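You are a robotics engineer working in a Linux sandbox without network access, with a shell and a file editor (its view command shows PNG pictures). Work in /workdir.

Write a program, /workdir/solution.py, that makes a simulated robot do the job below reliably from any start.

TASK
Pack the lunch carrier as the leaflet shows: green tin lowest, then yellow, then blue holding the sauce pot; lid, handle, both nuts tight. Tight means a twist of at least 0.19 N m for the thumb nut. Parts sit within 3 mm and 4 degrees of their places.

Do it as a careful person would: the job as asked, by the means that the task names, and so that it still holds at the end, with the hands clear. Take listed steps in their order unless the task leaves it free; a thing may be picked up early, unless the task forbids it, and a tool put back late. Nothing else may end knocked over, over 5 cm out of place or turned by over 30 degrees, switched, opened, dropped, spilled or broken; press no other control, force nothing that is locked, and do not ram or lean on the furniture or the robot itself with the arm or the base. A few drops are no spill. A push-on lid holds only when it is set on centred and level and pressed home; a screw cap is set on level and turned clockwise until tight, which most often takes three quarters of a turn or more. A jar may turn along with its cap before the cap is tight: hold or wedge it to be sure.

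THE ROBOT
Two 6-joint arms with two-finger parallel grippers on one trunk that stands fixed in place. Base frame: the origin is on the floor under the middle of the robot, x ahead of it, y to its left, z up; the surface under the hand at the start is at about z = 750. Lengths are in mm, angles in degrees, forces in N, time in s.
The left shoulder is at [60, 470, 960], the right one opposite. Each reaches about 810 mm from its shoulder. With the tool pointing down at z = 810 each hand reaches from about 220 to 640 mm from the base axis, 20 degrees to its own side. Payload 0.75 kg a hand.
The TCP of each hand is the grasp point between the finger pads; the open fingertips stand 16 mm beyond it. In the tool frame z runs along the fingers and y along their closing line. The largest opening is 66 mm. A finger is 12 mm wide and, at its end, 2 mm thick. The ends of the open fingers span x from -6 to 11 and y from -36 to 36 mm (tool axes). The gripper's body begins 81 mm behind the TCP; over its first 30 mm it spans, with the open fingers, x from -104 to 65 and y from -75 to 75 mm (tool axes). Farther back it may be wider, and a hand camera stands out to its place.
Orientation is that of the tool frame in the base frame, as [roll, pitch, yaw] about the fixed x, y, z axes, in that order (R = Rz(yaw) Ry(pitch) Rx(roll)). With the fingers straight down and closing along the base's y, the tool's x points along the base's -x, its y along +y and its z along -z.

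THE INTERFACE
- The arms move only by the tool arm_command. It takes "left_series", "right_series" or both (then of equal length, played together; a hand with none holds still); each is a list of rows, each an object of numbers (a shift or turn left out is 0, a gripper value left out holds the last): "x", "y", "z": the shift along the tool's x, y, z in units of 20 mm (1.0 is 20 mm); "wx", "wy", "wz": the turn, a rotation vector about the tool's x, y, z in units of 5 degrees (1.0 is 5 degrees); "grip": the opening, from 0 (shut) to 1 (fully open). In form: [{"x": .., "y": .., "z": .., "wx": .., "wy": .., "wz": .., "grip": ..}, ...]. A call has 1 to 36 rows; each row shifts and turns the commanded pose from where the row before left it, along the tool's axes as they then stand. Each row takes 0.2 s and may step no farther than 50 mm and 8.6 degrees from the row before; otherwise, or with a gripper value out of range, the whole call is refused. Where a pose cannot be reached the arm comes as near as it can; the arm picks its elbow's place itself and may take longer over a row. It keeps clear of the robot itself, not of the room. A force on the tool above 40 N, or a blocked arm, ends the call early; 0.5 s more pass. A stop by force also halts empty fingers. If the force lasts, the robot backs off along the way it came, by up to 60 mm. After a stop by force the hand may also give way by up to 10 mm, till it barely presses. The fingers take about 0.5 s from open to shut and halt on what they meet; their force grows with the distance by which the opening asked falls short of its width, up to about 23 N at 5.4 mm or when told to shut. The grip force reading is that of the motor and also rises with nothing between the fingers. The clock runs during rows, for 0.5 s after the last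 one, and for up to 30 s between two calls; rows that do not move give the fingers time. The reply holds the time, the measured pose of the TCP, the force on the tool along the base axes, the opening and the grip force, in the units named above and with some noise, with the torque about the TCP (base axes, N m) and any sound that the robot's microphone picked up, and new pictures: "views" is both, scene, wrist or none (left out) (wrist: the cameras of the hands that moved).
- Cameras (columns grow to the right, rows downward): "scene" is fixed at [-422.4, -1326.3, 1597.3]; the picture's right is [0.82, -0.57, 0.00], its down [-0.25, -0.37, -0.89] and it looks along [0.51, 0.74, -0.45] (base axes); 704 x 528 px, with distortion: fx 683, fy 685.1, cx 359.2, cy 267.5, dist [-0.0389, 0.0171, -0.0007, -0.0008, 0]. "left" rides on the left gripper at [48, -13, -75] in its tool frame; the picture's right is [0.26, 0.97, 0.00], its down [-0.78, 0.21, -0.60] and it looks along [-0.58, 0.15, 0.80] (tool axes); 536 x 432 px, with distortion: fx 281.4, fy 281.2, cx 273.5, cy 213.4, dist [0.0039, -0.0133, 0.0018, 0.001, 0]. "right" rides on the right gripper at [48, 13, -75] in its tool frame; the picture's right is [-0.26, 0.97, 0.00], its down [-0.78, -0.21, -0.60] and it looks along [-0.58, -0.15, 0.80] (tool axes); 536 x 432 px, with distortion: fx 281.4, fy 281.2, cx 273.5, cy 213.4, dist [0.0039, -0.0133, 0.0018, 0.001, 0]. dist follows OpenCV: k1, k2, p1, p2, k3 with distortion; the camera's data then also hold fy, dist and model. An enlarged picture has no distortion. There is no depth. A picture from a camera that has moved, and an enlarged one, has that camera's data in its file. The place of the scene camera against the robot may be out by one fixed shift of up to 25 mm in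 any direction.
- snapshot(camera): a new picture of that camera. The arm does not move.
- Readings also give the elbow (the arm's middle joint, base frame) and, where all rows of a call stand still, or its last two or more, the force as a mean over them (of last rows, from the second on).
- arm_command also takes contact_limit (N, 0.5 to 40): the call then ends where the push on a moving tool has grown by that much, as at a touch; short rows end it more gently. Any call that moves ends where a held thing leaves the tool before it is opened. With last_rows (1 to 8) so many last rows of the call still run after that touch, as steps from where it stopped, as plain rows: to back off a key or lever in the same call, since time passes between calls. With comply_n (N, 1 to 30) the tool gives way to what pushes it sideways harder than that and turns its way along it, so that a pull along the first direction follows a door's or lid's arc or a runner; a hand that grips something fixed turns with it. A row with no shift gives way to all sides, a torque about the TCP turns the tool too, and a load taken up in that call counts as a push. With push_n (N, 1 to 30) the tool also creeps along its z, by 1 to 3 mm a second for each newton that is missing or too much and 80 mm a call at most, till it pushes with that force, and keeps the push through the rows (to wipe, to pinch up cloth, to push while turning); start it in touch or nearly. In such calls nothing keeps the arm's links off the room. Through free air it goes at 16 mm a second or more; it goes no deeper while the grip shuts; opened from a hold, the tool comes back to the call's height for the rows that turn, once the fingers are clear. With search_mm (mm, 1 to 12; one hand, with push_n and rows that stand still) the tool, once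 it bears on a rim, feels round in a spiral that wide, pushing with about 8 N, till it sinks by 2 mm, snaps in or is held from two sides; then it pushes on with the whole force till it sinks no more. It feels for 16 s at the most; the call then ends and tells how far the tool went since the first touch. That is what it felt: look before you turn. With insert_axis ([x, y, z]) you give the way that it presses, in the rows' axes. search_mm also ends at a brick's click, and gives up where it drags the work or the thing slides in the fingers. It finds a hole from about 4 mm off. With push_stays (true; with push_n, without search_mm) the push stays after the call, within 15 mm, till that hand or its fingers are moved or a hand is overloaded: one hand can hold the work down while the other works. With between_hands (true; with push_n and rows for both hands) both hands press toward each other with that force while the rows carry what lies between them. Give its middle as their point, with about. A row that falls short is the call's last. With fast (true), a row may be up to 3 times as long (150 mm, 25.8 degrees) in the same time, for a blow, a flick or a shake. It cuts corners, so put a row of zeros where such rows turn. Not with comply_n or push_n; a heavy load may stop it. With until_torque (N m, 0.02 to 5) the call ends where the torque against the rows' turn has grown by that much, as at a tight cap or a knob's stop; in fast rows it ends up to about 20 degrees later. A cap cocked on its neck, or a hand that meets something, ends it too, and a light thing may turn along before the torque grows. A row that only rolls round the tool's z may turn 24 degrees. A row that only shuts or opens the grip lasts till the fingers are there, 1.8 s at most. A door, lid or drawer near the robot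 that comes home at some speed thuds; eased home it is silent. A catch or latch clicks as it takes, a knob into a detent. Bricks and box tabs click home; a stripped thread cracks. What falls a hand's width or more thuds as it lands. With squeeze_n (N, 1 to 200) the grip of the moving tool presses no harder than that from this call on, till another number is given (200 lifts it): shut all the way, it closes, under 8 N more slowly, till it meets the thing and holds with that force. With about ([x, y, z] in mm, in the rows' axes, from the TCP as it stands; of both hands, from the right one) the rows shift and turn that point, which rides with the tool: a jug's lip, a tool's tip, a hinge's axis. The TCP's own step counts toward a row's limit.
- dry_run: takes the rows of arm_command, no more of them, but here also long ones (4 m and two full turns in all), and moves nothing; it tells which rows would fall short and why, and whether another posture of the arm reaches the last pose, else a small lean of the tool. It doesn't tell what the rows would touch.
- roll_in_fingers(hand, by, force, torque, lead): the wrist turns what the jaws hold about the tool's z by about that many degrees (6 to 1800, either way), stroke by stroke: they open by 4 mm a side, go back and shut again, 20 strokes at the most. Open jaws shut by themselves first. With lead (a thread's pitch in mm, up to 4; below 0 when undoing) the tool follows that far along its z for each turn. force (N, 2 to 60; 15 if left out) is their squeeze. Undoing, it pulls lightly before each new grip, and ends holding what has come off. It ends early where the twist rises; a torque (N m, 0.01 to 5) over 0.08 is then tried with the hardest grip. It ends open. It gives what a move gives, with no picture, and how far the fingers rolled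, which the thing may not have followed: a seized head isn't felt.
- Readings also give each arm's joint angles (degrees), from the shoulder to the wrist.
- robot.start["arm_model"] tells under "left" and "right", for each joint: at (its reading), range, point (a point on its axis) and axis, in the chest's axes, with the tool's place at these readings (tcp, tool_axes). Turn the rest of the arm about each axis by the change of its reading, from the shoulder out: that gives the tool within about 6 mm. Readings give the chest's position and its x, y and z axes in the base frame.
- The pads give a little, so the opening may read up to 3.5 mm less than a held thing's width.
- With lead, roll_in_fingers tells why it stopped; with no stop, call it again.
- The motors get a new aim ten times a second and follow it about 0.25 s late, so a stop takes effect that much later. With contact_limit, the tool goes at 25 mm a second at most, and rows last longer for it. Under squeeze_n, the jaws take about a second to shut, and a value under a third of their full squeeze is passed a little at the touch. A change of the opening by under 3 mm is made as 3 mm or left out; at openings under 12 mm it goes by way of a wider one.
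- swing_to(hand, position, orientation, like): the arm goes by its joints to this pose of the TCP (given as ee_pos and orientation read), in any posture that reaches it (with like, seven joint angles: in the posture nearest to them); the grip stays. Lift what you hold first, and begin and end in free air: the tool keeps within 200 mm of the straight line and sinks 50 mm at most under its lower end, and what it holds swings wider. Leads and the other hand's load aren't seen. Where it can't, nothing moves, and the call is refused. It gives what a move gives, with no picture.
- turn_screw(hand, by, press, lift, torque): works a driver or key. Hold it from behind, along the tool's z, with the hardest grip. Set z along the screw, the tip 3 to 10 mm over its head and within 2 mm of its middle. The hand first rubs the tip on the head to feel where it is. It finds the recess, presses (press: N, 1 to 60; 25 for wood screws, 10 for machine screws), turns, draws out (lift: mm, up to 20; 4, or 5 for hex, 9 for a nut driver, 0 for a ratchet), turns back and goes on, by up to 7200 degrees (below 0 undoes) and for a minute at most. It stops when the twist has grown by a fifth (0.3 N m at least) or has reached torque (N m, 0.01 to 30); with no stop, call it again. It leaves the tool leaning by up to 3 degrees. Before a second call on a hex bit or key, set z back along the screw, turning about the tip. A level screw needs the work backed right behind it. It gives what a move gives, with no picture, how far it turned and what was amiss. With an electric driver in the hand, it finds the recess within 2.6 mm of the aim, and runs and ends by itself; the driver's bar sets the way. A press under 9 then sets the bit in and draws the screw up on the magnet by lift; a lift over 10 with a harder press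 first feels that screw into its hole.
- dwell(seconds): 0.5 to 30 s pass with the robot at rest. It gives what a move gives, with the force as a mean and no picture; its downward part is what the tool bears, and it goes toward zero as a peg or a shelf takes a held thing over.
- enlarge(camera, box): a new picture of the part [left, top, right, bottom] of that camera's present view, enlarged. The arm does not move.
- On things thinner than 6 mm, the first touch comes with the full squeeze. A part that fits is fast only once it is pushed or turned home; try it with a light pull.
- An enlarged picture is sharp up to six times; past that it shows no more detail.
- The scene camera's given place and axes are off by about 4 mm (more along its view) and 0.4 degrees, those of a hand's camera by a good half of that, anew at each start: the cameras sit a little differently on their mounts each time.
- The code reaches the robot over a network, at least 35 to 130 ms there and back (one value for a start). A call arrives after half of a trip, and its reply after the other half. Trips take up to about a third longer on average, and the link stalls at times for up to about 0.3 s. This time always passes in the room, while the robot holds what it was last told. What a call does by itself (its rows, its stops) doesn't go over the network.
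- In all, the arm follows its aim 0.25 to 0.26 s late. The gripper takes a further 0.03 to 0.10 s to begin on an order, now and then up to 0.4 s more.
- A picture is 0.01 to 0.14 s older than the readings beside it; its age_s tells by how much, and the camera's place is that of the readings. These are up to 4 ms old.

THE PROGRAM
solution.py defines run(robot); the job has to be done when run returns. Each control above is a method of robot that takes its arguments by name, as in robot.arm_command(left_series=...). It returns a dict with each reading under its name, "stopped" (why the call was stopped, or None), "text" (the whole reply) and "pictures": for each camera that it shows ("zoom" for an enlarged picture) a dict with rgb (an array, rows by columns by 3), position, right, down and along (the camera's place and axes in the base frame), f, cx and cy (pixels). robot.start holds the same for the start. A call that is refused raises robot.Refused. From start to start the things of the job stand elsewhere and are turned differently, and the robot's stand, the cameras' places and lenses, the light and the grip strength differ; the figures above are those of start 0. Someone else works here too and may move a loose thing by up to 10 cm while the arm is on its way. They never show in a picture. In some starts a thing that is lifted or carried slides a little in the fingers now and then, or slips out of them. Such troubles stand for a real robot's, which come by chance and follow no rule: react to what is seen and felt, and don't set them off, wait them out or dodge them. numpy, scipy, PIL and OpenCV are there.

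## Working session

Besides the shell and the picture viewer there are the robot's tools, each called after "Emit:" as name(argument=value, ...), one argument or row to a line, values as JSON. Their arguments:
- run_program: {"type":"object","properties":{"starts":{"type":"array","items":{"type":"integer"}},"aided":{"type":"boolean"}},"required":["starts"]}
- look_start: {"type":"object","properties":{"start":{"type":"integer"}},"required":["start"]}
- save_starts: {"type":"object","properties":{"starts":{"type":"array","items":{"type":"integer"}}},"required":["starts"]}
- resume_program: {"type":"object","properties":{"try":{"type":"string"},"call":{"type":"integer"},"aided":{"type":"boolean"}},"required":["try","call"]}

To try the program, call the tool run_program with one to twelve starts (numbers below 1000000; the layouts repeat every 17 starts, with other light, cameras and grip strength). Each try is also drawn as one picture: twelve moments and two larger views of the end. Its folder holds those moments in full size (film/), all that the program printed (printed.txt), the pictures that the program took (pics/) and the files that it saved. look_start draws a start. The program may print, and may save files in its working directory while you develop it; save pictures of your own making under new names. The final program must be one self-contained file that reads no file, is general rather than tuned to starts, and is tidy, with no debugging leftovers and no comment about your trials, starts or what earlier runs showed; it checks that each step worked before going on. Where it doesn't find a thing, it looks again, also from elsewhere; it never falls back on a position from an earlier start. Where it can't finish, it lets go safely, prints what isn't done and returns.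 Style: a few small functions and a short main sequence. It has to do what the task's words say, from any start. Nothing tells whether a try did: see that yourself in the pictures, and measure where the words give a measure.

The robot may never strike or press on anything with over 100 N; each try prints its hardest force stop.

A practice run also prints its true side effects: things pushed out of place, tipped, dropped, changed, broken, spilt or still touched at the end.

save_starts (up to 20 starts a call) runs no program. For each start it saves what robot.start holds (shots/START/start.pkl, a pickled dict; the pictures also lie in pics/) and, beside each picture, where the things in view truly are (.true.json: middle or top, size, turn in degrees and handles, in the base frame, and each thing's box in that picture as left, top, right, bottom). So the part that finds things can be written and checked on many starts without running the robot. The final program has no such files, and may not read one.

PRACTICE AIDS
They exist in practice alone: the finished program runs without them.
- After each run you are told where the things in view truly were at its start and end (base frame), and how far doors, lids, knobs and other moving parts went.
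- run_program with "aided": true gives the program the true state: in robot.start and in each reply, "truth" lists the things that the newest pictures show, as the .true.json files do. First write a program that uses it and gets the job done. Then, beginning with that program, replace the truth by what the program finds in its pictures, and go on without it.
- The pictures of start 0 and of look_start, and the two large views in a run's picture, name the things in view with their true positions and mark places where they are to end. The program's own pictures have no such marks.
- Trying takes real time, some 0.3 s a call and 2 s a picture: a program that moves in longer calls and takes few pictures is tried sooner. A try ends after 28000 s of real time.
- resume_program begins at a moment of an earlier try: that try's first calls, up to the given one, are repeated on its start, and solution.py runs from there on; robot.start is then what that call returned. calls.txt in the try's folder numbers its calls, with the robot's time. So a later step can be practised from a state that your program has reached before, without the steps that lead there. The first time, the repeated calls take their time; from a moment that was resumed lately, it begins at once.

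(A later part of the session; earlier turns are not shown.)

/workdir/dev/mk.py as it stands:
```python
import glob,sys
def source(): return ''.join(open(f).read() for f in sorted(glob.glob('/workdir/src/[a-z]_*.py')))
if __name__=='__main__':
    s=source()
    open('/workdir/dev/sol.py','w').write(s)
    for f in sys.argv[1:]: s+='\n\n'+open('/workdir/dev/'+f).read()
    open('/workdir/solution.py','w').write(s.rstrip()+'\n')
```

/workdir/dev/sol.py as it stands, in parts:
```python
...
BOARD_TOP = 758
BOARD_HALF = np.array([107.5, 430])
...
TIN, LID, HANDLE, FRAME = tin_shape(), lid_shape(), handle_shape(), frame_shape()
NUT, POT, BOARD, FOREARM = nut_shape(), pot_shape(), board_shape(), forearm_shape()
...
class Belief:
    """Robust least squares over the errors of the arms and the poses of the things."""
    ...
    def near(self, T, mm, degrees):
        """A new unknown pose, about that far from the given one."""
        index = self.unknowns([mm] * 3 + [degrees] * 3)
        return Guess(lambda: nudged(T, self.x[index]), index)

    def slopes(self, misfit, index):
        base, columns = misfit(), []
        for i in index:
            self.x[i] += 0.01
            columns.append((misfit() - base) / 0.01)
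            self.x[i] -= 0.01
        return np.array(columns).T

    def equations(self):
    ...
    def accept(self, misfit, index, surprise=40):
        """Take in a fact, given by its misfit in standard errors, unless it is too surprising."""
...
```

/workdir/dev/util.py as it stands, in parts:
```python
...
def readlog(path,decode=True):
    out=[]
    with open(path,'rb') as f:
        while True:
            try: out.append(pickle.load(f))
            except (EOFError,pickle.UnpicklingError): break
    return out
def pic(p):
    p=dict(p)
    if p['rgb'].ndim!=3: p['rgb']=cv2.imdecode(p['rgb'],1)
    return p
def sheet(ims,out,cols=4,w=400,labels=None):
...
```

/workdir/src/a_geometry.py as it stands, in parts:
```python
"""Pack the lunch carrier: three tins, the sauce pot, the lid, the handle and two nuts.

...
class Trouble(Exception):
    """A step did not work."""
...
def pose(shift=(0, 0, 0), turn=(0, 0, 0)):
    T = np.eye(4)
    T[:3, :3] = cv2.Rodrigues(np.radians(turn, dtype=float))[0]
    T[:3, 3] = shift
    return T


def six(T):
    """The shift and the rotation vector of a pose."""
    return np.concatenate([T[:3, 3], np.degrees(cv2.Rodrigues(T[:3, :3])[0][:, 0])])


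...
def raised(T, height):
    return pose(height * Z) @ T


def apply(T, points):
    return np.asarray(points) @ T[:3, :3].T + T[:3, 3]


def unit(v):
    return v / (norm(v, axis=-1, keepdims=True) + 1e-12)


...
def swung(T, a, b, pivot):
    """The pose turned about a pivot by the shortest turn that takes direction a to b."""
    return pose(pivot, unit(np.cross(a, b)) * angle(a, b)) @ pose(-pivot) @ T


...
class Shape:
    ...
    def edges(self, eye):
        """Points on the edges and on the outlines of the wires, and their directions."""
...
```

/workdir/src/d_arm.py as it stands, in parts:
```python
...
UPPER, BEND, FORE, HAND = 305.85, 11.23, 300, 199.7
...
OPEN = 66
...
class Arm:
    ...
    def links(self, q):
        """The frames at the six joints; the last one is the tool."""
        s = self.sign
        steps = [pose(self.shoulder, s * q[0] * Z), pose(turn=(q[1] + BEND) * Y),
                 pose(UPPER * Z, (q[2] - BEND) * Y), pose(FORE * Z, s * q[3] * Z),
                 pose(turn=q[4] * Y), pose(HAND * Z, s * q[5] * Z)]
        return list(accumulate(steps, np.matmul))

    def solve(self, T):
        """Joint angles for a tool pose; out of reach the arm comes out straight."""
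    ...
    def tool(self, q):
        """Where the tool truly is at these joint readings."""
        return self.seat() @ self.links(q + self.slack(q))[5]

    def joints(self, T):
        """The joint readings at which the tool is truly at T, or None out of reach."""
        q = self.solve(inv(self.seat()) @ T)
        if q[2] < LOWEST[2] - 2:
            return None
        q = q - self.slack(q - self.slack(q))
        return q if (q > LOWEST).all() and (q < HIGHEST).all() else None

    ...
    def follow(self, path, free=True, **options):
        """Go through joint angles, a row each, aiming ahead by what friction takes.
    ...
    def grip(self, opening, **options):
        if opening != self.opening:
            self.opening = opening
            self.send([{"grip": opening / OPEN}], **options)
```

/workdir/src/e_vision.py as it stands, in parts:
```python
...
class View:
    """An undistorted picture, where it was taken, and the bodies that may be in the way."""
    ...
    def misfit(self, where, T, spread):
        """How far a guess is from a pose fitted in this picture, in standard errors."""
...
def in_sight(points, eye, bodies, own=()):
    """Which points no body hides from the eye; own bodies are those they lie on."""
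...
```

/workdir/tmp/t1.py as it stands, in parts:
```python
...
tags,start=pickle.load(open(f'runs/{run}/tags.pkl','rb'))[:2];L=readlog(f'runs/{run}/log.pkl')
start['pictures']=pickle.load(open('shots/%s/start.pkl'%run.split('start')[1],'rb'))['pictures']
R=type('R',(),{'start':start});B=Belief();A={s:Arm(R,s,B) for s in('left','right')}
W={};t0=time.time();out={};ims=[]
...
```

```bash
cd /workdir; cat >> tmp/t1.py <<'E'
C=cho_solve(B.equations()[0],np.eye(len(B.x)));print('std',np.sqrt(np.diag(C))[:24])
for it in range(4):
    for f in B.facts: f[2]=B.slopes(f[0],f[1])
    B.x-=cho_solve(*B.equations())
for a in A.values(): print(B.x[a.errors])
print([six(w())[[0,1,5]] for w in W.values()])
for k,w in W.items():
    t=[t for t in tags.values() if t['name']==k][0];B.accept(lambda w=w,t=t:(w()[:2,3]-t['centre'][:2])/.3,w.index,1e9)
print('with truth')
for a in A.values(): print(B.x[a.errors])
E=np.array([f[0]() for f in B.facts if len(f[0]())==6]);print('rms',np.sqrt((E**2).mean(0)),E.mean(0))
print([six(w())[[0,1,5]] for w in W.values()])
E
python tmp/t1.py 007_start9 | tail -9; python tmp/t1.py 007_start1 | tail -9
```

```text
std [0.96 0.43 0.41 0.04 0.09 0.35 0.01 0.21 0.37 0.17 0.17 0.16 5.13 3.69 1.45 0.16 0.18 0.89 0.44 0.5  0.91 0.06 0.19 0.24]
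[-0.77 -0.37  0.31  1.64  0.02  1.    0.   -0.24 -0.29  0.16 -0.05 -0.02 -0.56 -0.92  1.93  0.12  1.06  0.19 -1.04 -0.15  4.03 -0.18  0.14  0.12]
[ 0.41  0.31  0.05 -3.38 -0.41 -2.73  0.   -0.63  0.05  0.3   0.25  0.18 -0.59  4.05  6.58 -0.51  0.5   0.1   1.54  2.36  0.78 -0.07  0.05 -0.03]
[array([ 350.86, -249.46,  -90.06]), array([ 458.18, -435.96,   11.96]), array([432.48, -64.41, -90.06]), array([321.87, -58.19, -90.11]), array([ 436.85, -176.98,  -15.21]), array([434.86, 121.16, -89.92]), array([411.37, 310.55,  32.74]), array([296.33,  59.4 ,  37.2 ])]
with truth
[-0.38 -0.31  0.25  1.66  0.07  1.53  0.   -0.07 -0.24  0.04  0.06 -0.09  2.32  2.12  0.95 -0.06  0.76  0.09 -1.72 -0.05  3.94 -0.13  0.02  0.03]
[ 0.89 -0.    0.05 -3.35 -0.37 -2.28  0.   -0.25  0.26  0.49  0.25  0.25  2.36  1.86  5.57 -0.36  0.27  0.22  2.04  2.65  0.52 -0.01  0.16  0.04]
rms [0.68 0.61 1.04 0.88 0.65 0.48] [-0.13 -0.09  0.02 -0.09 -0.15 -0.  ]
[array([ 350.91, -249.14,  -89.94]), array([ 459.86, -433.47,   12.1 ]), array([430.35, -63.85, -89.97]), array([320.13, -58.88, -89.97]), array([ 436.03, -175.95,  -15.13]), array([434.81, 121.1 , -89.88]), array([412.92, 310.29,  32.77]), array([295.99,  60.87,  37.25])]
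std [0.93 0.53 0.49 0.05 0.1  0.36 0.01 0.26 0.43 0.18 0.19 0.18 4.68 3.93 1.49 0.16 0.23 0.89 0.46 0.53 1.   0.07 0.19 0.25]
[ 0.84  0.23 -0.19 -4.6  -1.86 -2.85  0.    0.18 -0.12 -0.5   0.51 -0.17 -5.93 -6.18  5.88 -0.12  0.64 -0.21  1.85 -0.47 -0.83  0.24  0.14  0.09]
[ 0.11 -0.44 -0.23 -2.08 -1.28 -0.2   0.   -0.02 -0.22 -0.07  0.04  0.1  -5.02  6.78  3.49 -0.38  0.98  0.03  1.54  0.07 -1.48  0.31 -0.01 -0.04]
[array([ 443.59, -219.68,  -91.24]), array([ 482.81, -414.24,   27.03]), array([528.09, -36.55, -91.47]), array([417.43, -28.52, -91.36]), array([ 528.37, -188.49, -108.06]), array([534.2 , 148.09, -91.1 ]), array([478.1 , 375.43, -18.22]), array([441.51, 191.04,  40.54])]
with truth
[ 1.21  0.53 -0.19 -4.6  -1.84 -2.46  0.    0.11 -0.2  -0.56  0.62 -0.24 -5.72 -2.19  6.59 -0.14  0.49 -0.3   1.41 -0.46 -0.46  0.27  0.05  0.03]
[ 0.44 -0.35 -0.2  -2.07 -1.29  0.19  0.    0.02 -0.21  0.02  0.08  0.15 -5.53  3.67  3.61 -0.31  0.8   0.11  2.11  0.11 -1.21  0.35  0.06  0.  ]
rms [0.7  0.4  1.13 0.84 0.63 0.41] [ 0.   -0.15  0.05 -0.17 -0.06  0.01]
[array([ 441.25, -220.04,  -91.2 ]), array([ 481.87, -414.03,   27.05]), array([524.21, -36.26, -91.46]), array([413.9 , -29.63, -91.32]), array([ 525.9 , -188.1 , -108.02]), array([532.1 , 148.21, -91.16]), array([477.92, 375.94, -18.29]), array([439.88, 191.93,  40.59])]
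```

```bash
cd /workdir/src && cat > f_world.py <<'E'
# ---------------------------------------------------------------- the workplace as a whole

CLEAR = 18  # kept from everything on the way
SPARE = 4  # kept from other things by the fingers at work
BACK = 55  # from where the hand takes a last look and comes straight in


class Thing:
    def __init__(self, name, shape, hue=None):
        self.name, self.shape, self.hue = name, shape, hue
        self.local, self.holder, self.flat = None, None, False

    @property
    def where(self):
        return self.holder.where @ self.local if self.holder else self.local


class World:
    def __init__(self, robot):
        self.robot, self.belief, self.dice = robot, Belief(), np.random.default_rng(0)
        self.arms = left, right = [Arm(robot, side, self.belief) for side in ("left", "right")]
        left.other, right.other = right, left
        self.board, self.frame = Thing("board", BOARD), Thing("frame", FRAME)
        self.parts = [Thing("green tin", TIN, 135), Thing("yellow tin", TIN, 45),
                      Thing("blue tin", TIN, 215), Thing("sauce pot", POT, 0), Thing("lid", LID),
                      Thing("handle", HANDLE), Thing("nut", NUT, 42), Thing("nut", NUT, 42)]
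        self.things = [self.frame, *self.parts]

    def put(self, thing, T, holder=None):
        """From now on the thing is about at T, and rides with its holder."""
        thing.local = self.belief.near(inv(holder.where()) @ T if holder else T, 15, 15)
        thing.holder, thing.flat = holder, False

    def board_pose(self):
        return self.board.where() if self.board.local else pose((440, 0, BOARD_TOP))

    def bodies(self, *without):
        """The shapes and poses of all things and arms but the given ones."""
        known = [t for t in self.things if t.local and t not in without]
        arms = [arm.bodies(arm.q, arm.width)[:2] for arm in self.arms if arm not in without]
        return sum(arms, [(thing.shape, thing.where()) for thing in known])

    def cloud(self, *without):
        skins = [apply(T, shape.skin) for shape, T in self.bodies(*without)]
        return np.vstack([np.zeros((0, 3)), *skins])

    def clearance(self, bodies, cloud, fingertips=True):
        """How far bodies are from a cloud, the table, the trunk and what is behind the board."""
        points = np.vstack([apply(T, shape.skin) for shape, T in bodies])
        points = points[fingertips | (norm(points - bodies[0][1][:3, 3], axis=1) > 45)]
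        x, y, z = apply(inv(self.board_pose()), points).T
        behind = x - BOARD_HALF[0] - 0.4 * z
        leaflet = np.max([abs(y) - 200, 20 - behind, z - 250], axis=0)
        trunk = np.maximum(points[:, 0] - 205, points[:, 2] - 835)
        room = np.min([z, leaflet, 100 - behind, trunk])
        return min(room, *(shape.gap(T, cloud) for shape, T in bodies))


def sweep(arm, start, end):
    """Joint angles from one posture to another that keep what the hand holds upright."""
    count = int(abs((end - start) / [3, 3, 4, 6, 6, 6]).max()) + 1
    path = list(np.linspace(start, end, count + 1)[1:])
    if arm.load:
        ups = np.linspace(arm.links(start)[5][2, :3], arm.links(end)[5][2, :3], count + 1)[1:]
        for i, up in enumerate(ups):
            *_, wrist, tool = arm.links(path[i])
            path[i] = arm.solve(swung(tool, tool[:3, :3] @ up, Z, wrist[:3, 3]))
    return path


def lifted(arm, q, height):
    """The posture with the hand higher, and drawn in where the arm is too short for that."""
    T = raised(arm.links(q)[5], height)
    wrist = T[:3, 3] - HAND * T[:3, 2] - arm.shoulder
    return arm.solve(pose(-unit(wrist) * max(0, norm(wrist) - 602)) @ T) if height else q


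def route(world, arm, goal):
    """The lowest clear way to a posture, or None."""
    cloud = world.cloud(arm, arm.load)

    def gap(q):
        return world.clearance(arm.bodies(q, arm.width), cloud)

    needed = min(CLEAR, gap(arm.goal) - 2, gap(goal) - 2)
    for height in (0, 40, 90, 150, 210, 280):
        top = min(arm.links(q)[5][2, 3] for q in (arm.goal, goal)) + height
        above = [lifted(arm, q, max(0, top - arm.links(q)[5][2, 3])) for q in (arm.goal, goal)]
        stops = [arm.goal, *above, goal]
        path = [q for a, b in zip(stops, stops[1:]) for q in [*sweep(arm, a, b), b] if a is not b]
        smooth = abs(np.diff([arm.goal, *path], axis=0)).max() < 25
        if smooth and all(gap(q) > needed for q in path):
            return path
    return None


def travel(world, arm, goal):
    path = route(world, arm, goal)
    if path is None:
        raise Trouble(f"no clear way for the {arm.side} arm")
    arm.follow(path)


def park(world, arm):
    rest = np.array([5, -12, 100, 0, 75, 0])
    if abs(arm.goal - rest).max() > 3:
        travel(world, arm, rest)


E
cat > g_looking.py <<'E'
# ------------------------------------------------------------------------------- looking


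def face(world, arm, centre, subjects, heights, distances, merit=lambda q, eye: 0):
    """Bring a hand's camera to where it sees much of the subjects (thing and pose) at a centre.

    heights is the range of angles above the table; merit may favour some postures or places.
    """
    cloud, bodies = world.cloud(arm), world.bodies(arm, *(thing for thing, _ in subjects))
    subjects, choices = [(thing.shape, T) for thing, T in subjects], []
    low, high = np.transpose([(0, 360), heights, (0, 360), distances])
    for bearing, height, roll, distance in world.dice.uniform(low, high, (3000, 4)):
        camera = pose(centre, bearing * Z) @ pose(turn=(90 + height) * Y)
        camera = camera @ pose(-distance * Z, roll * Z)
        q = arm.joints(camera @ inv(arm.gaze))
        if q is None or q[2] < 32 or q[4] < 25 or world.clearance(arm.bodies(q, OPEN), cloud) < 40:
            continue
        eye, hand, shares = camera[:3, 3], arm.bodies(q, OPEN)[:1], []
        for shape, T in subjects:
            points = apply(T, shape.edges(apply(inv(T), eye))[0][::5])
            x, y, z = abs(apply(inv(camera), points)).T
            shows = (x < 0.85 * z) & (y < 0.7 * z) & in_sight(points, eye, bodies + hand, subjects)
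            shares.append(np.log(shows.mean() + 0.01))
        choices.append((sum(shares) + merit(q, eye) - abs(q - arm.goal).max() / 500, q))
        if len(choices) == 70:
            break
    arm.grip(OPEN)
    for _, q in sorted(choices, key=lambda choice: -choice[0])[:8]:
        path = route(world, arm, q)
        if path:
            return arm.follow(path + [q])
    raise Trouble(f"the {arm.side} hand finds no place to look from")


def snap(world, arm, thing=None, T=None, margin=0):
    """A picture from a hand: the whole view, or enlarged on the thing if it were at T."""
    lens = world.robot.start["pictures"][arm.side]
    size = np.array(lens["rgb"].shape[1::-1])
    corner, zoom = np.zeros(2), 1
    if thing:
        local = apply(inv(arm.where() @ arm.mount) @ T, thing.shape.skin)
        scale = lens["f"] / np.maximum(local[:, 2:], 30)
        pixels = np.clip((lens["cx"], lens["cy"]) + scale * local[:, :2], 0, size)
        zoom = np.clip((size / (np.ptp(pixels, axis=0) + 2 * margin * scale.mean())).min(), 1, 6)
        corner = np.clip((pixels.min(0) + pixels.max(0) - size / zoom) / 2, 0, size - size / zoom)
    box = np.round([*corner, *(corner + size / zoom)]).tolist()
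    picture = world.robot.enlarge(camera=arm.side, box=box)["pictures"]["zoom"]
    return View(picture, arm.camera(picture), world.bodies(thing))


def note(world, thing, view, T, spread):
    """Take in a sighting.  False if the thing was not known to be just there."""
    known = bool(thing.local) and world.belief.accept(*view.misfit(thing.where, T, spread))
    if not known:
        world.put(thing, T, thing.holder)
        world.belief.accept(*view.misfit(thing.where, T, spread))
    if not thing.holder and not thing.flat:
        where = thing.where
        thing.flat = world.belief.accept(
            lambda: (where()[2, [0, 1, 3]] - (0, 0, BOARD_TOP)) / (0.001, 0.001, 0.15),
            where.index, surprise=25)
    return known


E
cd /workdir; cat > dev/log.py <<'E'
import pickle, time, os, sys
np.set_printoptions(precision=2,suppress=True,linewidth=200)
cv2.setNumThreads(1)
try:
    import threadpoolctl; threadpoolctl.threadpool_limits(1)
except Exception: pass
class Log:
    def __init__(s,robot): s.r=robot;s.start=robot.start;s.Refused=robot.Refused;s.f=open('log.pkl','wb');s.n=0;s.t=0;s.dump('start',{},robot.start)
    def dump(s,name,kw,r):
        pickle.dump((s.n,name,kw,{k:(v if k!='pictures' else {c:{a:(b if a!='rgb' else cv2.imencode('.jpg',b,[1,97,cv2.IMWRITE_JPEG_SAMPLING_FACTOR,cv2.IMWRITE_JPEG_SAMPLING_FACTOR_444])[1]) for a,b in p.items()} for c,p in v.items()}) for k,v in r.items()}),s.f);s.f.flush()
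    def __getattr__(s,name):
        def call(**kw):
            r=getattr(s.r,name)(**kw);s.n+=1;s.t=r.get('time_s',s.t);s.last=r;s.dump(name,kw,r)
            return r
        return call
E
cat > dev/t_survey.py <<'E'
def run(robot):
    robot=Log(robot);w=World(robot)
    for a in w.arms: a.follow(sweep(a,a.goal,lifted(a,a.goal,max(0,1060-a.reading[2,3])))+sweep(a,lifted(a,a.goal,max(0,1060-a.reading[2,3])),np.array([5,-12,100,0,75,0])))
    B=[t for t in robot.start['truth'] if 'bamboo' in t['name']][0]['centre']
    for a in w.arms:
        for c in ((440,-280*a.sign),(B[0],B[1]-330*a.sign),(B[0],B[1]-100*a.sign)):
            t=time.process_time()
            face(w,a,np.array([*c,758.]),[(w.board,pose((c[0],0 if c[0]==440 else B[1],758)))],(65,90),(390,430))
            snap(w,a);print(a.side,a.q,a.reading[:3,3],round(time.process_time()-t,1))
        park(w,a)
E
python dev/mk.py log.py t_survey.py; python -c "import threadpoolctl"
```

```text
Traceback (most recent call last):
  File "<string>", line 1, in <module>
    import threadpoolctl
ModuleNotFoundError: No module named 'threadpoolctl'
```

Emit:
run_program(
  starts=[17],
  aided=true,
)

```text
start 17: the program ran to its end; ended at 42 s after 16 calls; force stops 0; side effects: none; picture: runs/011_start17/film.png
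truly, at the start (base frame, mm): carrier frame middle [516.0, -39.0, 839.0], turned -90.0 degrees; green food tin middle [522.0, 146.0, 779.0], turned -90.0 degrees; yellow food tin middle [436.0, -224.0, 779.0], turned -90.0 degrees; blue food tin middle [496.0, 359.0, 779.0], turned 138.0 degrees; red sauce pot middle [416.0, 167.0, 769.0], turned 19.0 degrees; carrier lid middle [525.0, -369.0, 768.0], turned -90.0 degrees; carrier handle middle [406.0, -33.0, 781.0], turned -90.0 degrees; thumb nut middle [438.0, -371.0, 765.0], turned -126.0 degrees; thumb nut middle [598.0, -217.0, 760.0], turned -46.0 degrees; long bamboo board middle [481.0, -39.0, 754.0], turned -90.0 degrees; lunch leaflet middle [705.0, -30.0, 874.0], turned -88.0 degrees
truly, at the end (base frame, mm): carrier frame middle [516.0, -39.0, 839.0], turned -90.0 degrees; green food tin middle [522.0, 146.0, 779.0], turned -90.0 degrees; yellow food tin middle [436.0, -224.0, 779.0], turned -90.0 degrees; blue food tin middle [496.0, 359.0, 779.0], turned 138.0 degrees; red sauce pot middle [416.0, 167.0, 769.0], turned 19.0 degrees; carrier lid middle [525.0, -369.0, 768.0], turned -90.0 degrees; carrier handle middle [406.0, -33.0, 781.0], turned -90.0 degrees; thumb nut middle [438.0, -371.0, 765.0], turned -126.0 degrees; thumb nut middle [598.0, -217.0, 760.0], turned -46.0 degrees
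left [-13.    21.45  81.01  50.82 105.31  48.88] [ 464.2  410.1 1045.3] 0.2
left [ -0.93  16.23  73.01  37.45 106.42  36.45] [ 448.4  359.8 1082.6] 0.2
left [ 40.07  35.28  37.3   -4.01 116.42 -40.4 ] [ 432.9  172.7 1063.5] 0.2
right [ 21.87  20.19  61.86 -12.02 116.78 -60.96] [ 437.2 -358.6 1077.4] 0.2
right [-19.23  19.22  80.13  37.62 111.03  11.13] [ 433.9 -479.9 1040.9] 0.2
right [ 48.17  18.01  66.59 -17.27 106.26 -31.43] [ 375.6 -202.7 1067.6] 0.3
```

Emit:
run_program(
  starts=[18,20,21,22,23,24,27,29,30,31,32],
  aided=true,
)

```text
start 18: the program ran to its end; ended at 44 s after 16 calls; force stops 0; side effects: none; picture: runs/012_start18/film.png
truly, at the start (base frame, mm): carrier frame middle [524.0, -36.0, 839.0], turned -91.0 degrees; green food tin middle [532.0, 148.0, 779.0], turned -91.0 degrees; yellow food tin middle [441.0, -220.0, 779.0], turned -91.0 degrees; blue food tin middle [478.0, 376.0, 779.0], turned -18.0 degrees; red sauce pot middle [440.0, 192.0, 769.0], turned 41.0 degrees; carrier lid middle [482.0, -414.0, 768.0], turned 27.0 degrees; carrier handle middle [414.0, -30.0, 781.0], turned -91.0 degrees; thumb nut middle [526.0, -188.0, 765.0], turned -109.0 degrees; thumb nut middle [374.0, -116.0, 762.0], turned -153.0 degrees; long bamboo board middle [489.0, -36.0, 754.0], turned -91.0 degrees; lunch leaflet middle [713.0, -35.0, 874.0], turned -90.0 degrees
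truly, at the end (base frame, mm): carrier frame middle [524.0, -36.0, 839.0], turned -91.0 degrees; green food tin middle [532.0, 148.0, 779.0], turned -91.0 degrees; yellow food tin middle [441.0, -220.0, 779.0], turned -91.0 degrees; blue food tin middle [478.0, 376.0, 779.0], turned -18.0 degrees; red sauce pot middle [440.0, 192.0, 769.0], turned 41.0 degrees; carrier lid middle [482.0, -414.0, 768.0], turned 27.0 degrees; carrier handle middle [414.0, -30.0, 781.0], turned -91.0 degrees; thumb nut middle [526.0, -188.0, 765.0], turned -109.0 degrees; thumb nut middle [374.0, -116.0, 762.0], turned -153.0 degrees
left [-13.    20.83  82.23  51.   104.74  48.76] [ 461.7  408.7 1044.5] 0.2
left [ -1.51  18.18  70.44  38.22 107.39  36.39] [ 457.   362.5 1082.6] 0.1
left [ 39.46  37.53  33.28  -4.34 118.71 -41.43] [ 439.1  175.1 1063.8] 0.2
right [ 21.94  21.27  60.43 -11.78 117.96 -61.87] [ 438.4 -356.4 1076.9] 0.2
right [-18.82  20.39  78.78  38.48 110.83  11.62] [ 441.2 -477.2 1039.7] 0.2
right [ 47.68  20.72  62.59 -17.1  108.18 -32.77] [ 383.4 -197.7 1067.1] 0.2

start 20: the program ran to its end; ended at 44 s after 16 calls; force stops 0; side effects: none; picture: runs/012_start20/film.png
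truly, at the start (base frame, mm): carrier frame middle [371.0, 60.0, 839.0], turned 96.0 degrees; green food tin middle [385.0, 235.0, 779.0], turned -90.0 degrees; yellow food tin middle [300.0, -135.0, 779.0], turned -90.0 degrees; blue food tin middle [288.0, 473.0, 779.0], turned -115.0 degrees; red sauce pot middle [267.0, 243.0, 769.0], turned 136.0 degrees; carrier lid middle [296.0, -319.0, 768.0], turned 97.0 degrees; carrier handle middle [270.0, 55.0, 781.0], turned -90.0 degrees; thumb nut middle [400.0, -99.0, 765.0], turned -132.0 degrees; thumb nut middle [415.0, -145.0, 765.0], turned -90.0 degrees; long bamboo board middle [345.0, 50.0, 754.0], turned -90.0 degrees; rice crumb middle [500.0, -148.0, 753.0], turned 50.0 degrees; rice crumb middle [507.0, -82.0, 753.0], turned 120.0 degrees; rice crumb middle [512.0, -126.0, 753.0], turned -90.0 degrees; rice crumb middle [540.0, -102.0, 753.0], turned -20.0 degrees; lunch leaflet middle [563.0, 65.0, 874.0], turned -90.0 degrees; rice crumb middle [572.0, -114.0, 753.0], turned -170.0 degrees
truly, at the end (base frame, mm): carrier frame middle [371.0, 60.0, 839.0], turned 96.0 degrees; green food tin middle [385.0, 235.0, 779.0], turned -90.0 degrees; yellow food tin middle [300.0, -135.0, 779.0], turned -90.0 degrees; blue food tin middle [288.0, 473.0, 779.0], turned -115.0 degrees; red sauce pot middle [267.0, 243.0, 769.0], turned 136.0 degrees; carrier lid middle [296.0, -319.0, 768.0], turned 97.0 degrees; carrier handle middle [270.0, 55.0, 781.0], turned -90.0 degrees; thumb nut middle [400.0, -99.0, 765.0], turned -132.0 degrees; thumb nut middle [415.0, -145.0, 765.0], turned -90.0 degrees; pitcher lid middle [753.0, -430.0, 985.0], turned -170.0 degrees; dish rag middle [619.0, 364.0,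 753.0], its own corners [[520.0, 470.0, 754.0], [602.0, 222.0, 754.0], [712.0, 259.0, 755.0], [634.0, 504.0, 753.0]], 99% lying open; amber pitcher middle [729.0, -434.0, 860.0], turned -170.0 degrees
left [-12.67  21.38  81.21  50.6  104.75  49.57] [ 464.7  408.  1043.7] 0.2
left [-18.51   1.78  98.95  41.22  93.83  76.4 ] [ 407.6  447.9 1057.4] 0.2
left [ 41.12 -38.17 132.99  25.66  37.81 118.14] [ 257.4  227.3 1084.2] 0.2
right [ 21.45  19.94  61.76 -12.14 116.85 -61.31] [ 437.7 -361.9 1079.6] 0.2
right [ 21.57  14.21  77.16  -6.17 114.49 -61.04] [ 387.3 -361.6 1050.4] 0.2
right [ 69.09  19.26  64.55 -12.27 112.49 -10.4 ] [ 238.3 -113.2 1068.4] 0.2

start 21: the program ran to its end; ended at 44 s after 16 calls; force stops 0; side effects: none; picture: runs/012_start21/film.png
truly, at the start (base frame, mm): carrier frame middle [573.0, -92.0, 839.0], turned -90.0 degrees; green food tin middle [577.0, 93.0, 779.0], turned -90.0 degrees; yellow food tin middle [492.0, -253.0, 779.0], turned -178.0 degrees; blue food tin middle [501.0, 286.0, 779.0], turned -59.0 degrees; red sauce pot middle [462.0, 78.0, 769.0], turned -90.0 degrees; carrier lid middle [654.0, -418.0, 767.0], turned -89.0 degrees; carrier handle middle [440.0, -36.0, 781.0], turned -95.0 degrees; thumb nut middle [464.0, -356.0, 765.0], turned 83.0 degrees; thumb nut middle [641.0, -288.0, 765.0], turned 4.0 degrees; long bamboo board middle [538.0, -92.0, 754.0], turned -90.0 degrees
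truly, at the end (base frame, mm): carrier frame middle [573.0, -92.0, 839.0], turned -90.0 degrees; green food tin middle [577.0, 93.0, 779.0], turned -90.0 degrees; yellow food tin middle [492.0, -253.0, 779.0], turned -178.0 degrees; blue food tin middle [501.0, 286.0, 779.0], turned -59.0 degrees; red sauce pot middle [462.0, 78.0, 769.0], turned -90.0 degrees; carrier lid middle [654.0, -418.0, 767.0], turned -89.0 degrees; carrier handle middle [440.0, -36.0, 781.0], turned -95.0 degrees; thumb nut middle [464.0, -356.0, 765.0], turned 83.0 degrees; thumb nut middle [641.0, -288.0, 765.0], turned 4.0 degrees
left [-12.43  21.93  81.02  50.88 105.71  49.48] [ 463.   406.1 1042.7] 0.2
left [  6.86 -13.28 117.15  41.99  32.93 129.  ] [ 472.   347.3 1075.2] 0.2
left [ 34.75  16.02  77.7   18.53  40.7  153.22] [ 515.   104.  1079.4] 0.3
right [ 21.07  20.64  61.05 -11.19 117.45 -62.1 ] [ 438.5 -361.  1077.8] 0.2
right [-22.81  34.74  55.41  39.09 119.92  14.27] [ 489.4 -532.2 1037.7] 0.2
right [ 38.04  19.45  63.25 -17.85 104.55 -41.62] [ 433.  -253.4 1072.3] 0.2

start 22: the program ran to its end; ended at 41 s after 16 calls; force stops 0; side effects: none; picture: runs/012_start22/film.png
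truly, at the start (base frame, mm): carrier frame middle [422.0, 70.0, 839.0], turned -90.0 degrees; green food tin middle [426.0, 255.0, 779.0], turned -90.0 degrees; yellow food tin middle [309.0, -196.0, 779.0], turned 93.0 degrees; blue food tin middle [361.0, 490.0, 779.0], turned -166.0 degrees; red sauce pot middle [325.0, 210.0, 769.0], turned -100.0 degrees; carrier lid middle [471.0, -248.0, 768.0], turned 124.0 degrees; carrier handle middle [312.0, 75.0, 781.0], turned -90.0 degrees; thumb nut middle [409.0, -75.0, 765.0], turned -35.0 degrees; thumb nut middle [356.0, -39.0, 765.0], turned -61.0 degrees; long bamboo board middle [387.0, 70.0, 754.0], turned -90.0 degrees; lunch leaflet middle [613.0, 115.0, 874.0], turned -90.0 degrees; rice crumb middle [562.0, -76.0, 753.0], turned -90.0 degrees; rice crumb middle [557.0, -32.0, 753.0], turned 120.0 degrees
truly, at the end (base frame, mm): carrier frame middle [422.0, 70.0, 839.0], turned -90.0 degrees; green food tin middle [426.0, 255.0, 779.0], turned -90.0 degrees; yellow food tin middle [309.0, -196.0, 779.0], turned 93.0 degrees; blue food tin middle [361.0, 490.0, 779.0], turned -166.0 degrees; red sauce pot middle [325.0, 210.0, 769.0], turned -100.0 degrees; carrier lid middle [471.0, -248.0, 768.0], turned 124.0 degrees; carrier handle middle [312.0, 75.0, 781.0], turned -90.0 degrees; thumb nut middle [409.0, -75.0, 765.0], turned -35.0 degrees; thumb nut middle [356.0, -39.0, 765.0], turned -61.0 degrees; pitcher lid middle [803.0, -380.0, 985.0], turned -170.0 degrees; dish rag middle [669.0, 414.0, 753.0], its own corners [[570.0, 520.0, 754.0], [652.0, 272.0, 754.0], [762.0, 309.0, 755.0], [684.0, 554.0, 753.0]], 99% lying open; amber pitcher middle [779.0, -384.0, 860.0], turned -170.0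 degrees
left [-12.97  21.66  81.11  51.02 104.96  49.24] [ 465.5  409.5 1043.5] 0.2
left [-19.43  10.51  87.65  41.19  96.46  77.85] [ 449.4  468.8 1056.9] 0.2
left [ 28.06 -33.25 129.71  38.44  43.5   99.88] [ 298.   246.3 1086.5] 0.2
right [ 21.79  20.47  61.08 -11.79 117.18 -61.17] [ 438.2 -357.9 1078.9] 0.2
right [ 21.57  23.3   62.73  -5.76 118.89 -60.99] [ 427.7 -343.5 1052.5] 0.2
right [ 65.38  27.66  51.13 -13.74 116.06 -15.53] [ 279.6  -93.1 1068.4] 0.2

start 23: the program ran to its end; ended at 52 s after 17 calls; force stops 0; side effects: none; picture: runs/012_start23/film.png
truly, at the start (base frame, mm): carrier frame middle [579.0, -110.0, 839.0], turned -90.0 degrees; green food tin middle [523.0, 96.0, 779.0], turned -88.0 degrees; yellow food tin middle [500.0, -295.0, 779.0], turned -90.0 degrees; blue food tin middle [566.0, 287.0, 779.0], turned 73.0 degrees; red sauce pot middle [428.0, 57.0, 767.0], turned -173.0 degrees; carrier lid middle [505.0, -485.0, 768.0], turned 166.0 degrees; carrier handle middle [447.0, -106.0, 781.0], turned -94.0 degrees; thumb nut middle [635.0, -220.0, 765.0], turned -71.0 degrees; thumb nut middle [583.0, -282.0, 765.0], turned -97.0 degrees; long bamboo board middle [544.0, -110.0, 754.0], turned -90.0 degrees; rice crumb middle [712.0, -276.0, 753.0], turned -90.0 degrees
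truly, at the end (base frame, mm): carrier frame middle [579.0, -110.0, 839.0], turned -90.0 degrees; green food tin middle [523.0, 96.0, 779.0], turned -88.0 degrees; yellow food tin middle [500.0, -295.0, 779.0], turned -90.0 degrees; blue food tin middle [566.0, 287.0, 779.0], turned 73.0 degrees; red sauce pot middle [428.0, 57.0, 767.0], turned -173.0 degrees; carrier lid middle [505.0, -485.0, 768.0], turned 166.0 degrees; carrier handle middle [447.0, -106.0, 781.0], turned -94.0 degrees; thumb nut middle [635.0, -220.0, 765.0], turned -71.0 degrees; thumb nut middle [583.0, -282.0, 765.0], turned -97.0 degrees
left [-12.48  21.77  81.25  50.86 105.28  49.53] [ 463.5  406.3 1042.3] 0.2
left [ 10.65 -11.94 115.87  37.6   29.85 134.5 ] [ 477.8  329.7 1075.5] 0.2
left [ 36.32  18.99  73.6   15.86  41.64 155.82] [ 519.5   87.2 1076.5] 0.3
right [ 21.39  20.84  60.28 -11.45 117.92 -61.89] [ 438.8 -359.2 1080.2] 0.2
right [-32.74   4.   105.04  59.32  75.56  63.26] [ 468.6 -535.  1047.7] 0.2
right [  1.02   5.39 100.68  57.05  53.98  93.67] [ 521.8 -326.2 1053.1] 0.2

start 24: the program ran to its end; ended at 44 s after 16 calls; force stops 0; side effects: none; picture: runs/012_start24/film.png
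truly, at the start (base frame, mm): carrier frame middle [480.0, -2.0, 839.0], turned -90.0 degrees; green food tin middle [483.0, 183.0, 779.0], turned -90.0 degrees; yellow food tin middle [400.0, -163.0, 779.0], turned -174.0 degrees; blue food tin middle [361.0, 383.0, 779.0], turned 117.0 degrees; red sauce pot middle [327.0, 215.0, 767.0], turned 178.0 degrees; carrier lid middle [492.0, -332.0, 768.0], turned -90.0 degrees; carrier handle middle [345.0, 50.0, 781.0], turned 78.0 degrees; thumb nut middle [553.0, -191.0, 765.0], turned 48.0 degrees; thumb nut middle [382.0, -306.0, 765.0], turned 143.0 degrees; long bamboo board middle [445.0, -3.0, 754.0], turned -90.0 degrees; rice crumb middle [612.0, -176.0, 753.0], turned -90.0 degrees; rice crumb middle [607.0, -132.0, 753.0], turned 120.0 degrees; rice crumb middle [640.0, -152.0, 753.0], turned -20.0 degrees; rice crumb middle [672.0, -164.0, 753.0], turned -170.0 degrees; lunch leaflet middle [663.0, 15.0, 874.0], turned -90.0 degrees; dirty spoon middle [780.0, -261.0, 766.0], turned 1.0 degrees
truly, at the end (base frame, mm): carrier frame middle [480.0, -2.0, 839.0], turned -90.0 degrees; green food tin middle [483.0, 183.0, 779.0], turned -90.0 degrees; yellow food tin middle [400.0, -163.0, 779.0], turned -174.0 degrees; blue food tin middle [361.0, 383.0, 779.0], turned 117.0 degrees; red sauce pot middle [327.0, 215.0, 767.0], turned 178.0 degrees; carrier lid middle [492.0, -332.0, 768.0], turned -90.0 degrees; carrier handle middle [345.0, 50.0, 781.0], turned 78.0 degrees; thumb nut middle [553.0, -191.0, 765.0], turned 48.0 degrees; thumb nut middle [382.0, -306.0, 765.0], turned 143.0 degrees
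left [-12.93  21.79  81.6   51.23 104.9   49.29] [ 464.6  408.5 1041.3] 0.2
left [ -6.04   9.37  82.53  35.63 107.58  30.3 ] [ 411.8  395.7 1083.7] 0.2
left [ 39.77  20.29  62.83  -4.34 106.46 -39.76] [ 395.5  209.6 1060.3] 0.3
right [ 21.3   20.44  60.75 -10.99 117.75 -61.74] [ 437.2 -359.1 1080.6] 0.1
right [-16.47   9.96  93.87  38.57 105.08  10.16] [ 396.5 -444.1 1039.5] 0.1
right [ 54.51  18.93  64.35 -15.09 108.99 -25.89] [ 337.1 -166.  1070.9] 0.2

start 27: the program ran to its end; ended at 44 s after 16 calls; force stops 0; side effects: none; picture: runs/012_start27/film.png
truly, at the start (base frame, mm): carrier frame middle [471.0, 80.0, 839.0], turned -91.0 degrees; green food tin middle [479.0, 265.0, 779.0], turned -91.0 degrees; yellow food tin middle [389.0, -104.0, 779.0], turned -91.0 degrees; blue food tin middle [468.0, 447.0, 779.0], turned -149.0 degrees; red sauce pot middle [367.0, 220.0, 769.0], turned 24.0 degrees; carrier lid middle [453.0, -299.0, 768.0], turned -3.0 degrees; carrier handle middle [361.0, 87.0, 781.0], turned -91.0 degrees; thumb nut middle [492.0, -206.0, 765.0], turned -17.0 degrees; thumb nut middle [323.0, 131.0, 762.0], turned -115.0 degrees; long bamboo board middle [436.0, 81.0, 754.0], turned -91.0 degrees; lunch leaflet middle [659.0, 69.0, 874.0], turned -89.0 degrees; rice crumb middle [640.0, -102.0, 753.0], turned -20.0 degrees
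truly, at the end (base frame, mm): carrier frame middle [471.0, 80.0, 839.0], turned -91.0 degrees; green food tin middle [479.0, 265.0, 779.0], turned -91.0 degrees; yellow food tin middle [389.0, -104.0, 779.0], turned -91.0 degrees; blue food tin middle [468.0, 447.0, 779.0], turned -149.0 degrees; red sauce pot middle [367.0, 220.0, 769.0], turned 24.0 degrees; carrier lid middle [453.0, -299.0, 768.0], turned -3.0 degrees; carrier handle middle [361.0, 87.0, 781.0], turned -91.0 degrees; thumb nut middle [492.0, -206.0, 765.0], turned -17.0 degrees; thumb nut middle [323.0, 131.0, 762.0], turned -115.0 degrees
left [ -9.65 -28.68 139.17  64.41  51.8   77.44] [ 361.   377.6 1040. ] 0.2
left [-23.32 -16.81 118.1   45.69  67.42  90.25] [ 401.   473.3 1064.4] 0.1
left [ 20.09 -23.74 123.19  44.56  46.98  89.  ] [ 350.7  254.6 1084.4] 0.2
right [ 21.11  20.25  60.56 -10.85 117.59 -61.81] [ 438.  -359.8 1082.4] 0.2
right [ 24.31  -3.79  99.78 -12.74  80.88 -79.36] [ 396.3 -365.8 1037.4] 0.2
right [  46.25    8.11   83.5   -15.92   57.92 -129.05] [ 441.1 -139.  1074.5] 0.2

start 29: the program ran to its end; ended at 39 s after 16 calls; force stops 0; side effects: none; picture: runs/012_start29/film.png
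truly, at the start (base frame, mm): carrier frame middle [530.0, 100.0, 839.0], turned -90.0 degrees; green food tin middle [523.0, 278.0, 779.0], turned 5.0 degrees; yellow food tin middle [450.0, -85.0, 779.0], turned -90.0 degrees; blue food tin middle [461.0, 514.0, 779.0], turned -8.0 degrees; red sauce pot middle [437.0, 404.0, 769.0], turned 118.0 degrees; carrier lid middle [593.0, -222.0, 768.0], turned 72.0 degrees; carrier handle middle [388.0, 90.0, 781.0], turned -90.0 degrees; thumb nut middle [565.0, -35.0, 765.0], turned -90.0 degrees; thumb nut middle [439.0, 137.0, 765.0], turned -34.0 degrees; long bamboo board middle [495.0, 100.0, 754.0], turned -90.0 degrees; dish rag middle [769.0, 414.0, 753.0], its own corners [[670.0, 520.0, 754.0], [752.0, 272.0, 754.0], [862.0, 309.0, 755.0], [784.0, 554.0, 753.0]], 99% lying open
truly, at the end (base frame, mm): carrier frame middle [530.0, 100.0, 839.0], turned -90.0 degrees; green food tin middle [523.0, 278.0, 779.0], turned 5.0 degrees; yellow food tin middle [450.0, -85.0, 779.0], turned -90.0 degrees; blue food tin middle [461.0, 514.0, 779.0], turned -8.0 degrees; red sauce pot middle [437.0, 404.0, 769.0], turned 118.0 degrees; carrier lid middle [593.0, -222.0, 768.0], turned 72.0 degrees; carrier handle middle [388.0, 90.0, 781.0], turned -90.0 degrees; thumb nut middle [565.0, -35.0, 765.0], turned -90.0 degrees; thumb nut middle [439.0, 137.0, 765.0], turned -34.0 degrees
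left [-13.61  21.24  80.94  51.37 104.8   48.42] [ 466.9  413.3 1047.7] 0.2
left [-24.22  12.17  81.77  43.63  99.4   51.87] [ 460.9  501.3 1080.1] 0.2
left [ 12.59 -14.35 115.47  47.78  50.88  81.33] [ 407.1  274.9 1081.1] 0.2
right [ 22.07  19.75  61.5  -12.23 116.79 -60.78] [ 437.  -357.9 1082. ] 0.2
right [ 23.7    7.98  85.31 -13.79  83.06 -79.64] [ 457.3 -347.2 1038. ] 0.2
right [  42.33   17.96   69.89  -12.5    58.82 -133.59] [ 497.8 -121.2 1075.4] 0.3

start 30: the program ran to its end; ended at 45 s after 16 calls; force stops 0; side effects: none; picture: runs/012_start30/film.png
truly, at the start (base frame, mm): carrier frame middle [430.0, -50.0, 839.0], turned -90.0 degrees; green food tin middle [435.0, 135.0, 779.0], turned -90.0 degrees; yellow food tin middle [350.0, -235.0, 779.0], turned -90.0 degrees; blue food tin middle [401.0, 322.0, 779.0], turned 148.0 degrees; red sauce pot middle [276.0, 196.0, 766.0], turned 139.0 degrees; carrier lid middle [462.0, -429.0, 768.0], turned -171.0 degrees; carrier handle middle [320.0, -45.0, 781.0], turned -90.0 degrees; thumb nut middle [447.0, -276.0, 765.0], turned 107.0 degrees; thumb nut middle [349.0, -341.0, 765.0], turned 87.0 degrees; long bamboo board middle [395.0, -50.0, 754.0], turned -90.0 degrees; lunch leaflet middle [613.0, -35.0, 874.0], turned -90.0 degrees; rice crumb middle [562.0, -226.0, 753.0], turned -90.0 degrees; rice crumb middle [590.0, -202.0, 753.0], turned -20.0 degrees; rice crumb middle [622.0, -214.0, 753.0], turned -170.0 degrees
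truly, at the end (base frame, mm): carrier frame middle [430.0, -50.0, 839.0], turned -90.0 degrees; green food tin middle [435.0, 135.0, 779.0], turned -90.0 degrees; yellow food tin middle [350.0, -235.0, 779.0], turned -90.0 degrees; blue food tin middle [401.0, 322.0, 779.0], turned 148.0 degrees; red sauce pot middle [276.0, 196.0, 766.0], turned 139.0 degrees; carrier lid middle [462.0, -429.0, 768.0], turned -171.0 degrees; carrier handle middle [320.0, -45.0, 781.0], turned -90.0 degrees; thumb nut middle [447.0, -276.0, 765.0], turned 107.0 degrees; thumb nut middle [349.0, -341.0, 765.0], turned 87.0 degrees; rice crumb middle [550.0, -248.0, 753.0], turned 50.0 degrees; pitcher lid middle [803.0, -530.0, 985.0], turned -170.0 degrees; rice crumb middle [562.0, -226.0, 753.0], turned -90.0 degrees; rice crumb middle [557.0, -182.0, 753.0], turned 120.0 degrees; rice crumb middle [590.0, -202.0, 753.0], turned -20.0 degrees
left [-12.5   21.25  82.53  50.71 104.38  49.37] [ 461.7  405.7 1039.4] 0.2
left [ -5.02 -14.56 112.09  46.39  82.27  61.6 ] [ 359.8  352.5 1087.2] 0.2
left [ 49.02  19.81  64.52  -2.47 105.63 -30.78] [ 342.8  157.1 1055.2] 0.2
right [ 21.76  20.88  60.46 -12.02 118.34 -61.89] [ 437.  -358.9 1080. ] 0.2
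right [  7.36  19.9   69.11 -13.26 114.7  -77.4 ] [ 439.9 -462.9 1049. ] 0.1
right [ 56.3    5.27  84.56 -14.8  104.07 -21.91] [ 289.2 -215.5 1066.7] 0.2

start 31: the program ran to its end; ended at 42 s after 16 calls; force stops 0; side effects: none; picture: runs/012_start31/film.png
truly, at the start (base frame, mm): carrier frame middle [524.0, 17.0, 839.0], turned -91.0 degrees; green food tin middle [531.0, 202.0, 779.0], turned -91.0 degrees; yellow food tin middle [442.0, -167.0, 779.0], turned -91.0 degrees; blue food tin middle [439.0, 393.0, 779.0], turned -78.0 degrees; red sauce pot middle [396.0, 162.0, 769.0], turned -17.0 degrees; carrier lid middle [561.0, -366.0, 768.0], turned 150.0 degrees; carrier handle middle [414.0, 23.0, 781.0], turned -91.0 degrees; thumb nut middle [604.0, -135.0, 760.0], turned 156.0 degrees; thumb nut middle [425.0, -297.0, 765.0], turned -42.0 degrees; long bamboo board middle [489.0, 18.0, 754.0], turned -91.0 degrees; rice crumb middle [662.0, -126.0, 753.0], turned -90.0 degrees; rice crumb middle [690.0, -102.0, 753.0], turned -20.0 degrees; rice crumb middle [722.0, -114.0, 753.0], turned -170.0 degrees
truly, at the end (base frame, mm): carrier frame middle [524.0, 17.0, 839.0], turned -91.0 degrees; green food tin middle [531.0, 202.0, 779.0], turned -91.0 degrees; yellow food tin middle [442.0, -167.0, 779.0], turned -91.0 degrees; blue food tin middle [439.0, 393.0, 779.0], turned -78.0 degrees; red sauce pot middle [396.0, 162.0, 769.0], turned -17.0 degrees; carrier lid middle [561.0, -366.0, 768.0], turned 150.0 degrees; carrier handle middle [414.0, 23.0, 781.0], turned -91.0 degrees; thumb nut middle [604.0, -135.0, 760.0], turned 156.0 degrees; thumb nut middle [425.0, -297.0, 765.0], turned -42.0 degrees
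left [ -9.14 -28.45 139.31  64.62  51.92  77.7 ] [ 359.9  374.4 1038.5] 0.2
left [ -8.1  -10.65 112.43  43.94  56.15 101.09] [ 453.7  409.8 1065. ] 0.2
left [ 28.12  -9.8  111.21  41.83  39.49  95.21] [ 402.9  190.7 1083.2] 0.2
right [ 21.38  20.86  60.39 -11.67 118.31 -62.57] [ 437.6 -360.4 1080.2] 0.2
right [ 12.64   2.66  92.65 -12.89  79.97 -90.83] [ 449.2 -427.7 1035.1] 0.1
right [ 51.97  32.12  44.26 -16.57 116.05 -30.46] [ 381.7 -141.7 1065.3] 0.2

start 32: the program ran to its end; ended at 42 s after 16 calls; force stops 0; side effects: none; picture: runs/012_start32/film.png
truly, at the start (base frame, mm): carrier frame middle [480.0, -100.0, 839.0], turned -90.0 degrees; green food tin middle [485.0, 85.0, 779.0], turned -90.0 degrees; yellow food tin middle [400.0, -285.0, 779.0], turned -90.0 degrees; blue food tin middle [410.0, 311.0, 779.0], turned 155.0 degrees; red sauce pot middle [343.0, 46.0, 769.0], turned 8.0 degrees; carrier lid middle [452.0, -474.0, 768.0], turned 147.0 degrees; carrier handle middle [370.0, -95.0, 781.0], turned -90.0 degrees; thumb nut middle [327.0, -53.0, 760.0], turned 16.0 degrees; thumb nut middle [514.0, -208.0, 765.0], turned -64.0 degrees; long bamboo board middle [445.0, -100.0, 754.0], turned -90.0 degrees; rice crumb middle [600.0, -298.0, 753.0], turned 50.0 degrees; rice crumb middle [612.0, -276.0, 753.0], turned -90.0 degrees; rice crumb middle [607.0, -232.0, 753.0], turned 120.0 degrees; rice crumb middle [640.0, -252.0, 753.0], turned -20.0 degrees; rice crumb middle [672.0, -264.0, 753.0], turned -170.0 degrees; lunch leaflet middle [663.0, -85.0, 874.0], turned -90.0 degrees
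truly, at the end (base frame, mm): carrier frame middle [480.0, -100.0, 839.0], turned -90.0 degrees; green food tin middle [485.0, 85.0, 779.0], turned -90.0 degrees; yellow food tin middle [400.0, -285.0, 779.0], turned -90.0 degrees; blue food tin middle [410.0, 311.0, 779.0], turned 155.0 degrees; red sauce pot middle [343.0, 46.0, 769.0], turned 8.0 degrees; carrier lid middle [452.0, -474.0, 768.0], turned 147.0 degrees; carrier handle middle [370.0, -95.0, 781.0], turned -90.0 degrees; thumb nut middle [327.0, -53.0, 760.0], turned 16.0 degrees; thumb nut middle [514.0, -208.0, 765.0], turned -64.0 degrees; rice crumb middle [612.0, -276.0, 753.0], turned -90.0 degrees; rice crumb middle [607.0, -232.0, 753.0], turned 120.0 degrees; rice crumb middle [640.0, -252.0, 753.0], turned -20.0 degrees
left [-12.55  21.64  80.97  50.58 105.29  49.5 ] [ 463.9  407.5 1043.5] 0.2
left [ 7.71  8.74 82.45 37.86 98.98 42.12] [ 410.4  300.4 1086.2] 0.2
left [30.75 24.56 69.49 40.82 88.96 31.31] [ 398.1  117.  1035.9] 0.2
right [ 21.27  20.22  61.23 -11.12 116.8  -61.73] [ 438.9 -359.4 1079.2] 0.2
right [-28.54  16.68  83.85  32.81 114.39   2.27] [ 396.2 -540.7 1040.2] 0.2
right [ 46.2    3.53  85.83 -16.99 100.48 -31.74] [ 339.3 -261.7 1070.9] 0.2
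```

```bash
cd /workdir; ls runs | tail -12; python - <<'E'
import sys,glob; sys.path.insert(0,'dev')
from util import *
ims=[];lab=[]
for f in sorted(glob.glob('runs/01[12]_*/log.pkl'))[:12:3]:
    for n,name,kw,r in readlog(f):
        if name=='enlarge': ims.append(pic(r['pictures']['zoom'])['rgb']);lab.append(f.split('/')[1]+' %d'%n)
sheet(ims,'tmp/m.png',6,320,lab)
E
```

```text
011_start17
012_start18
012_start20
012_start21
012_start22
012_start23
012_start24
012_start27
012_start29
012_start30
012_start31
012_start32
```

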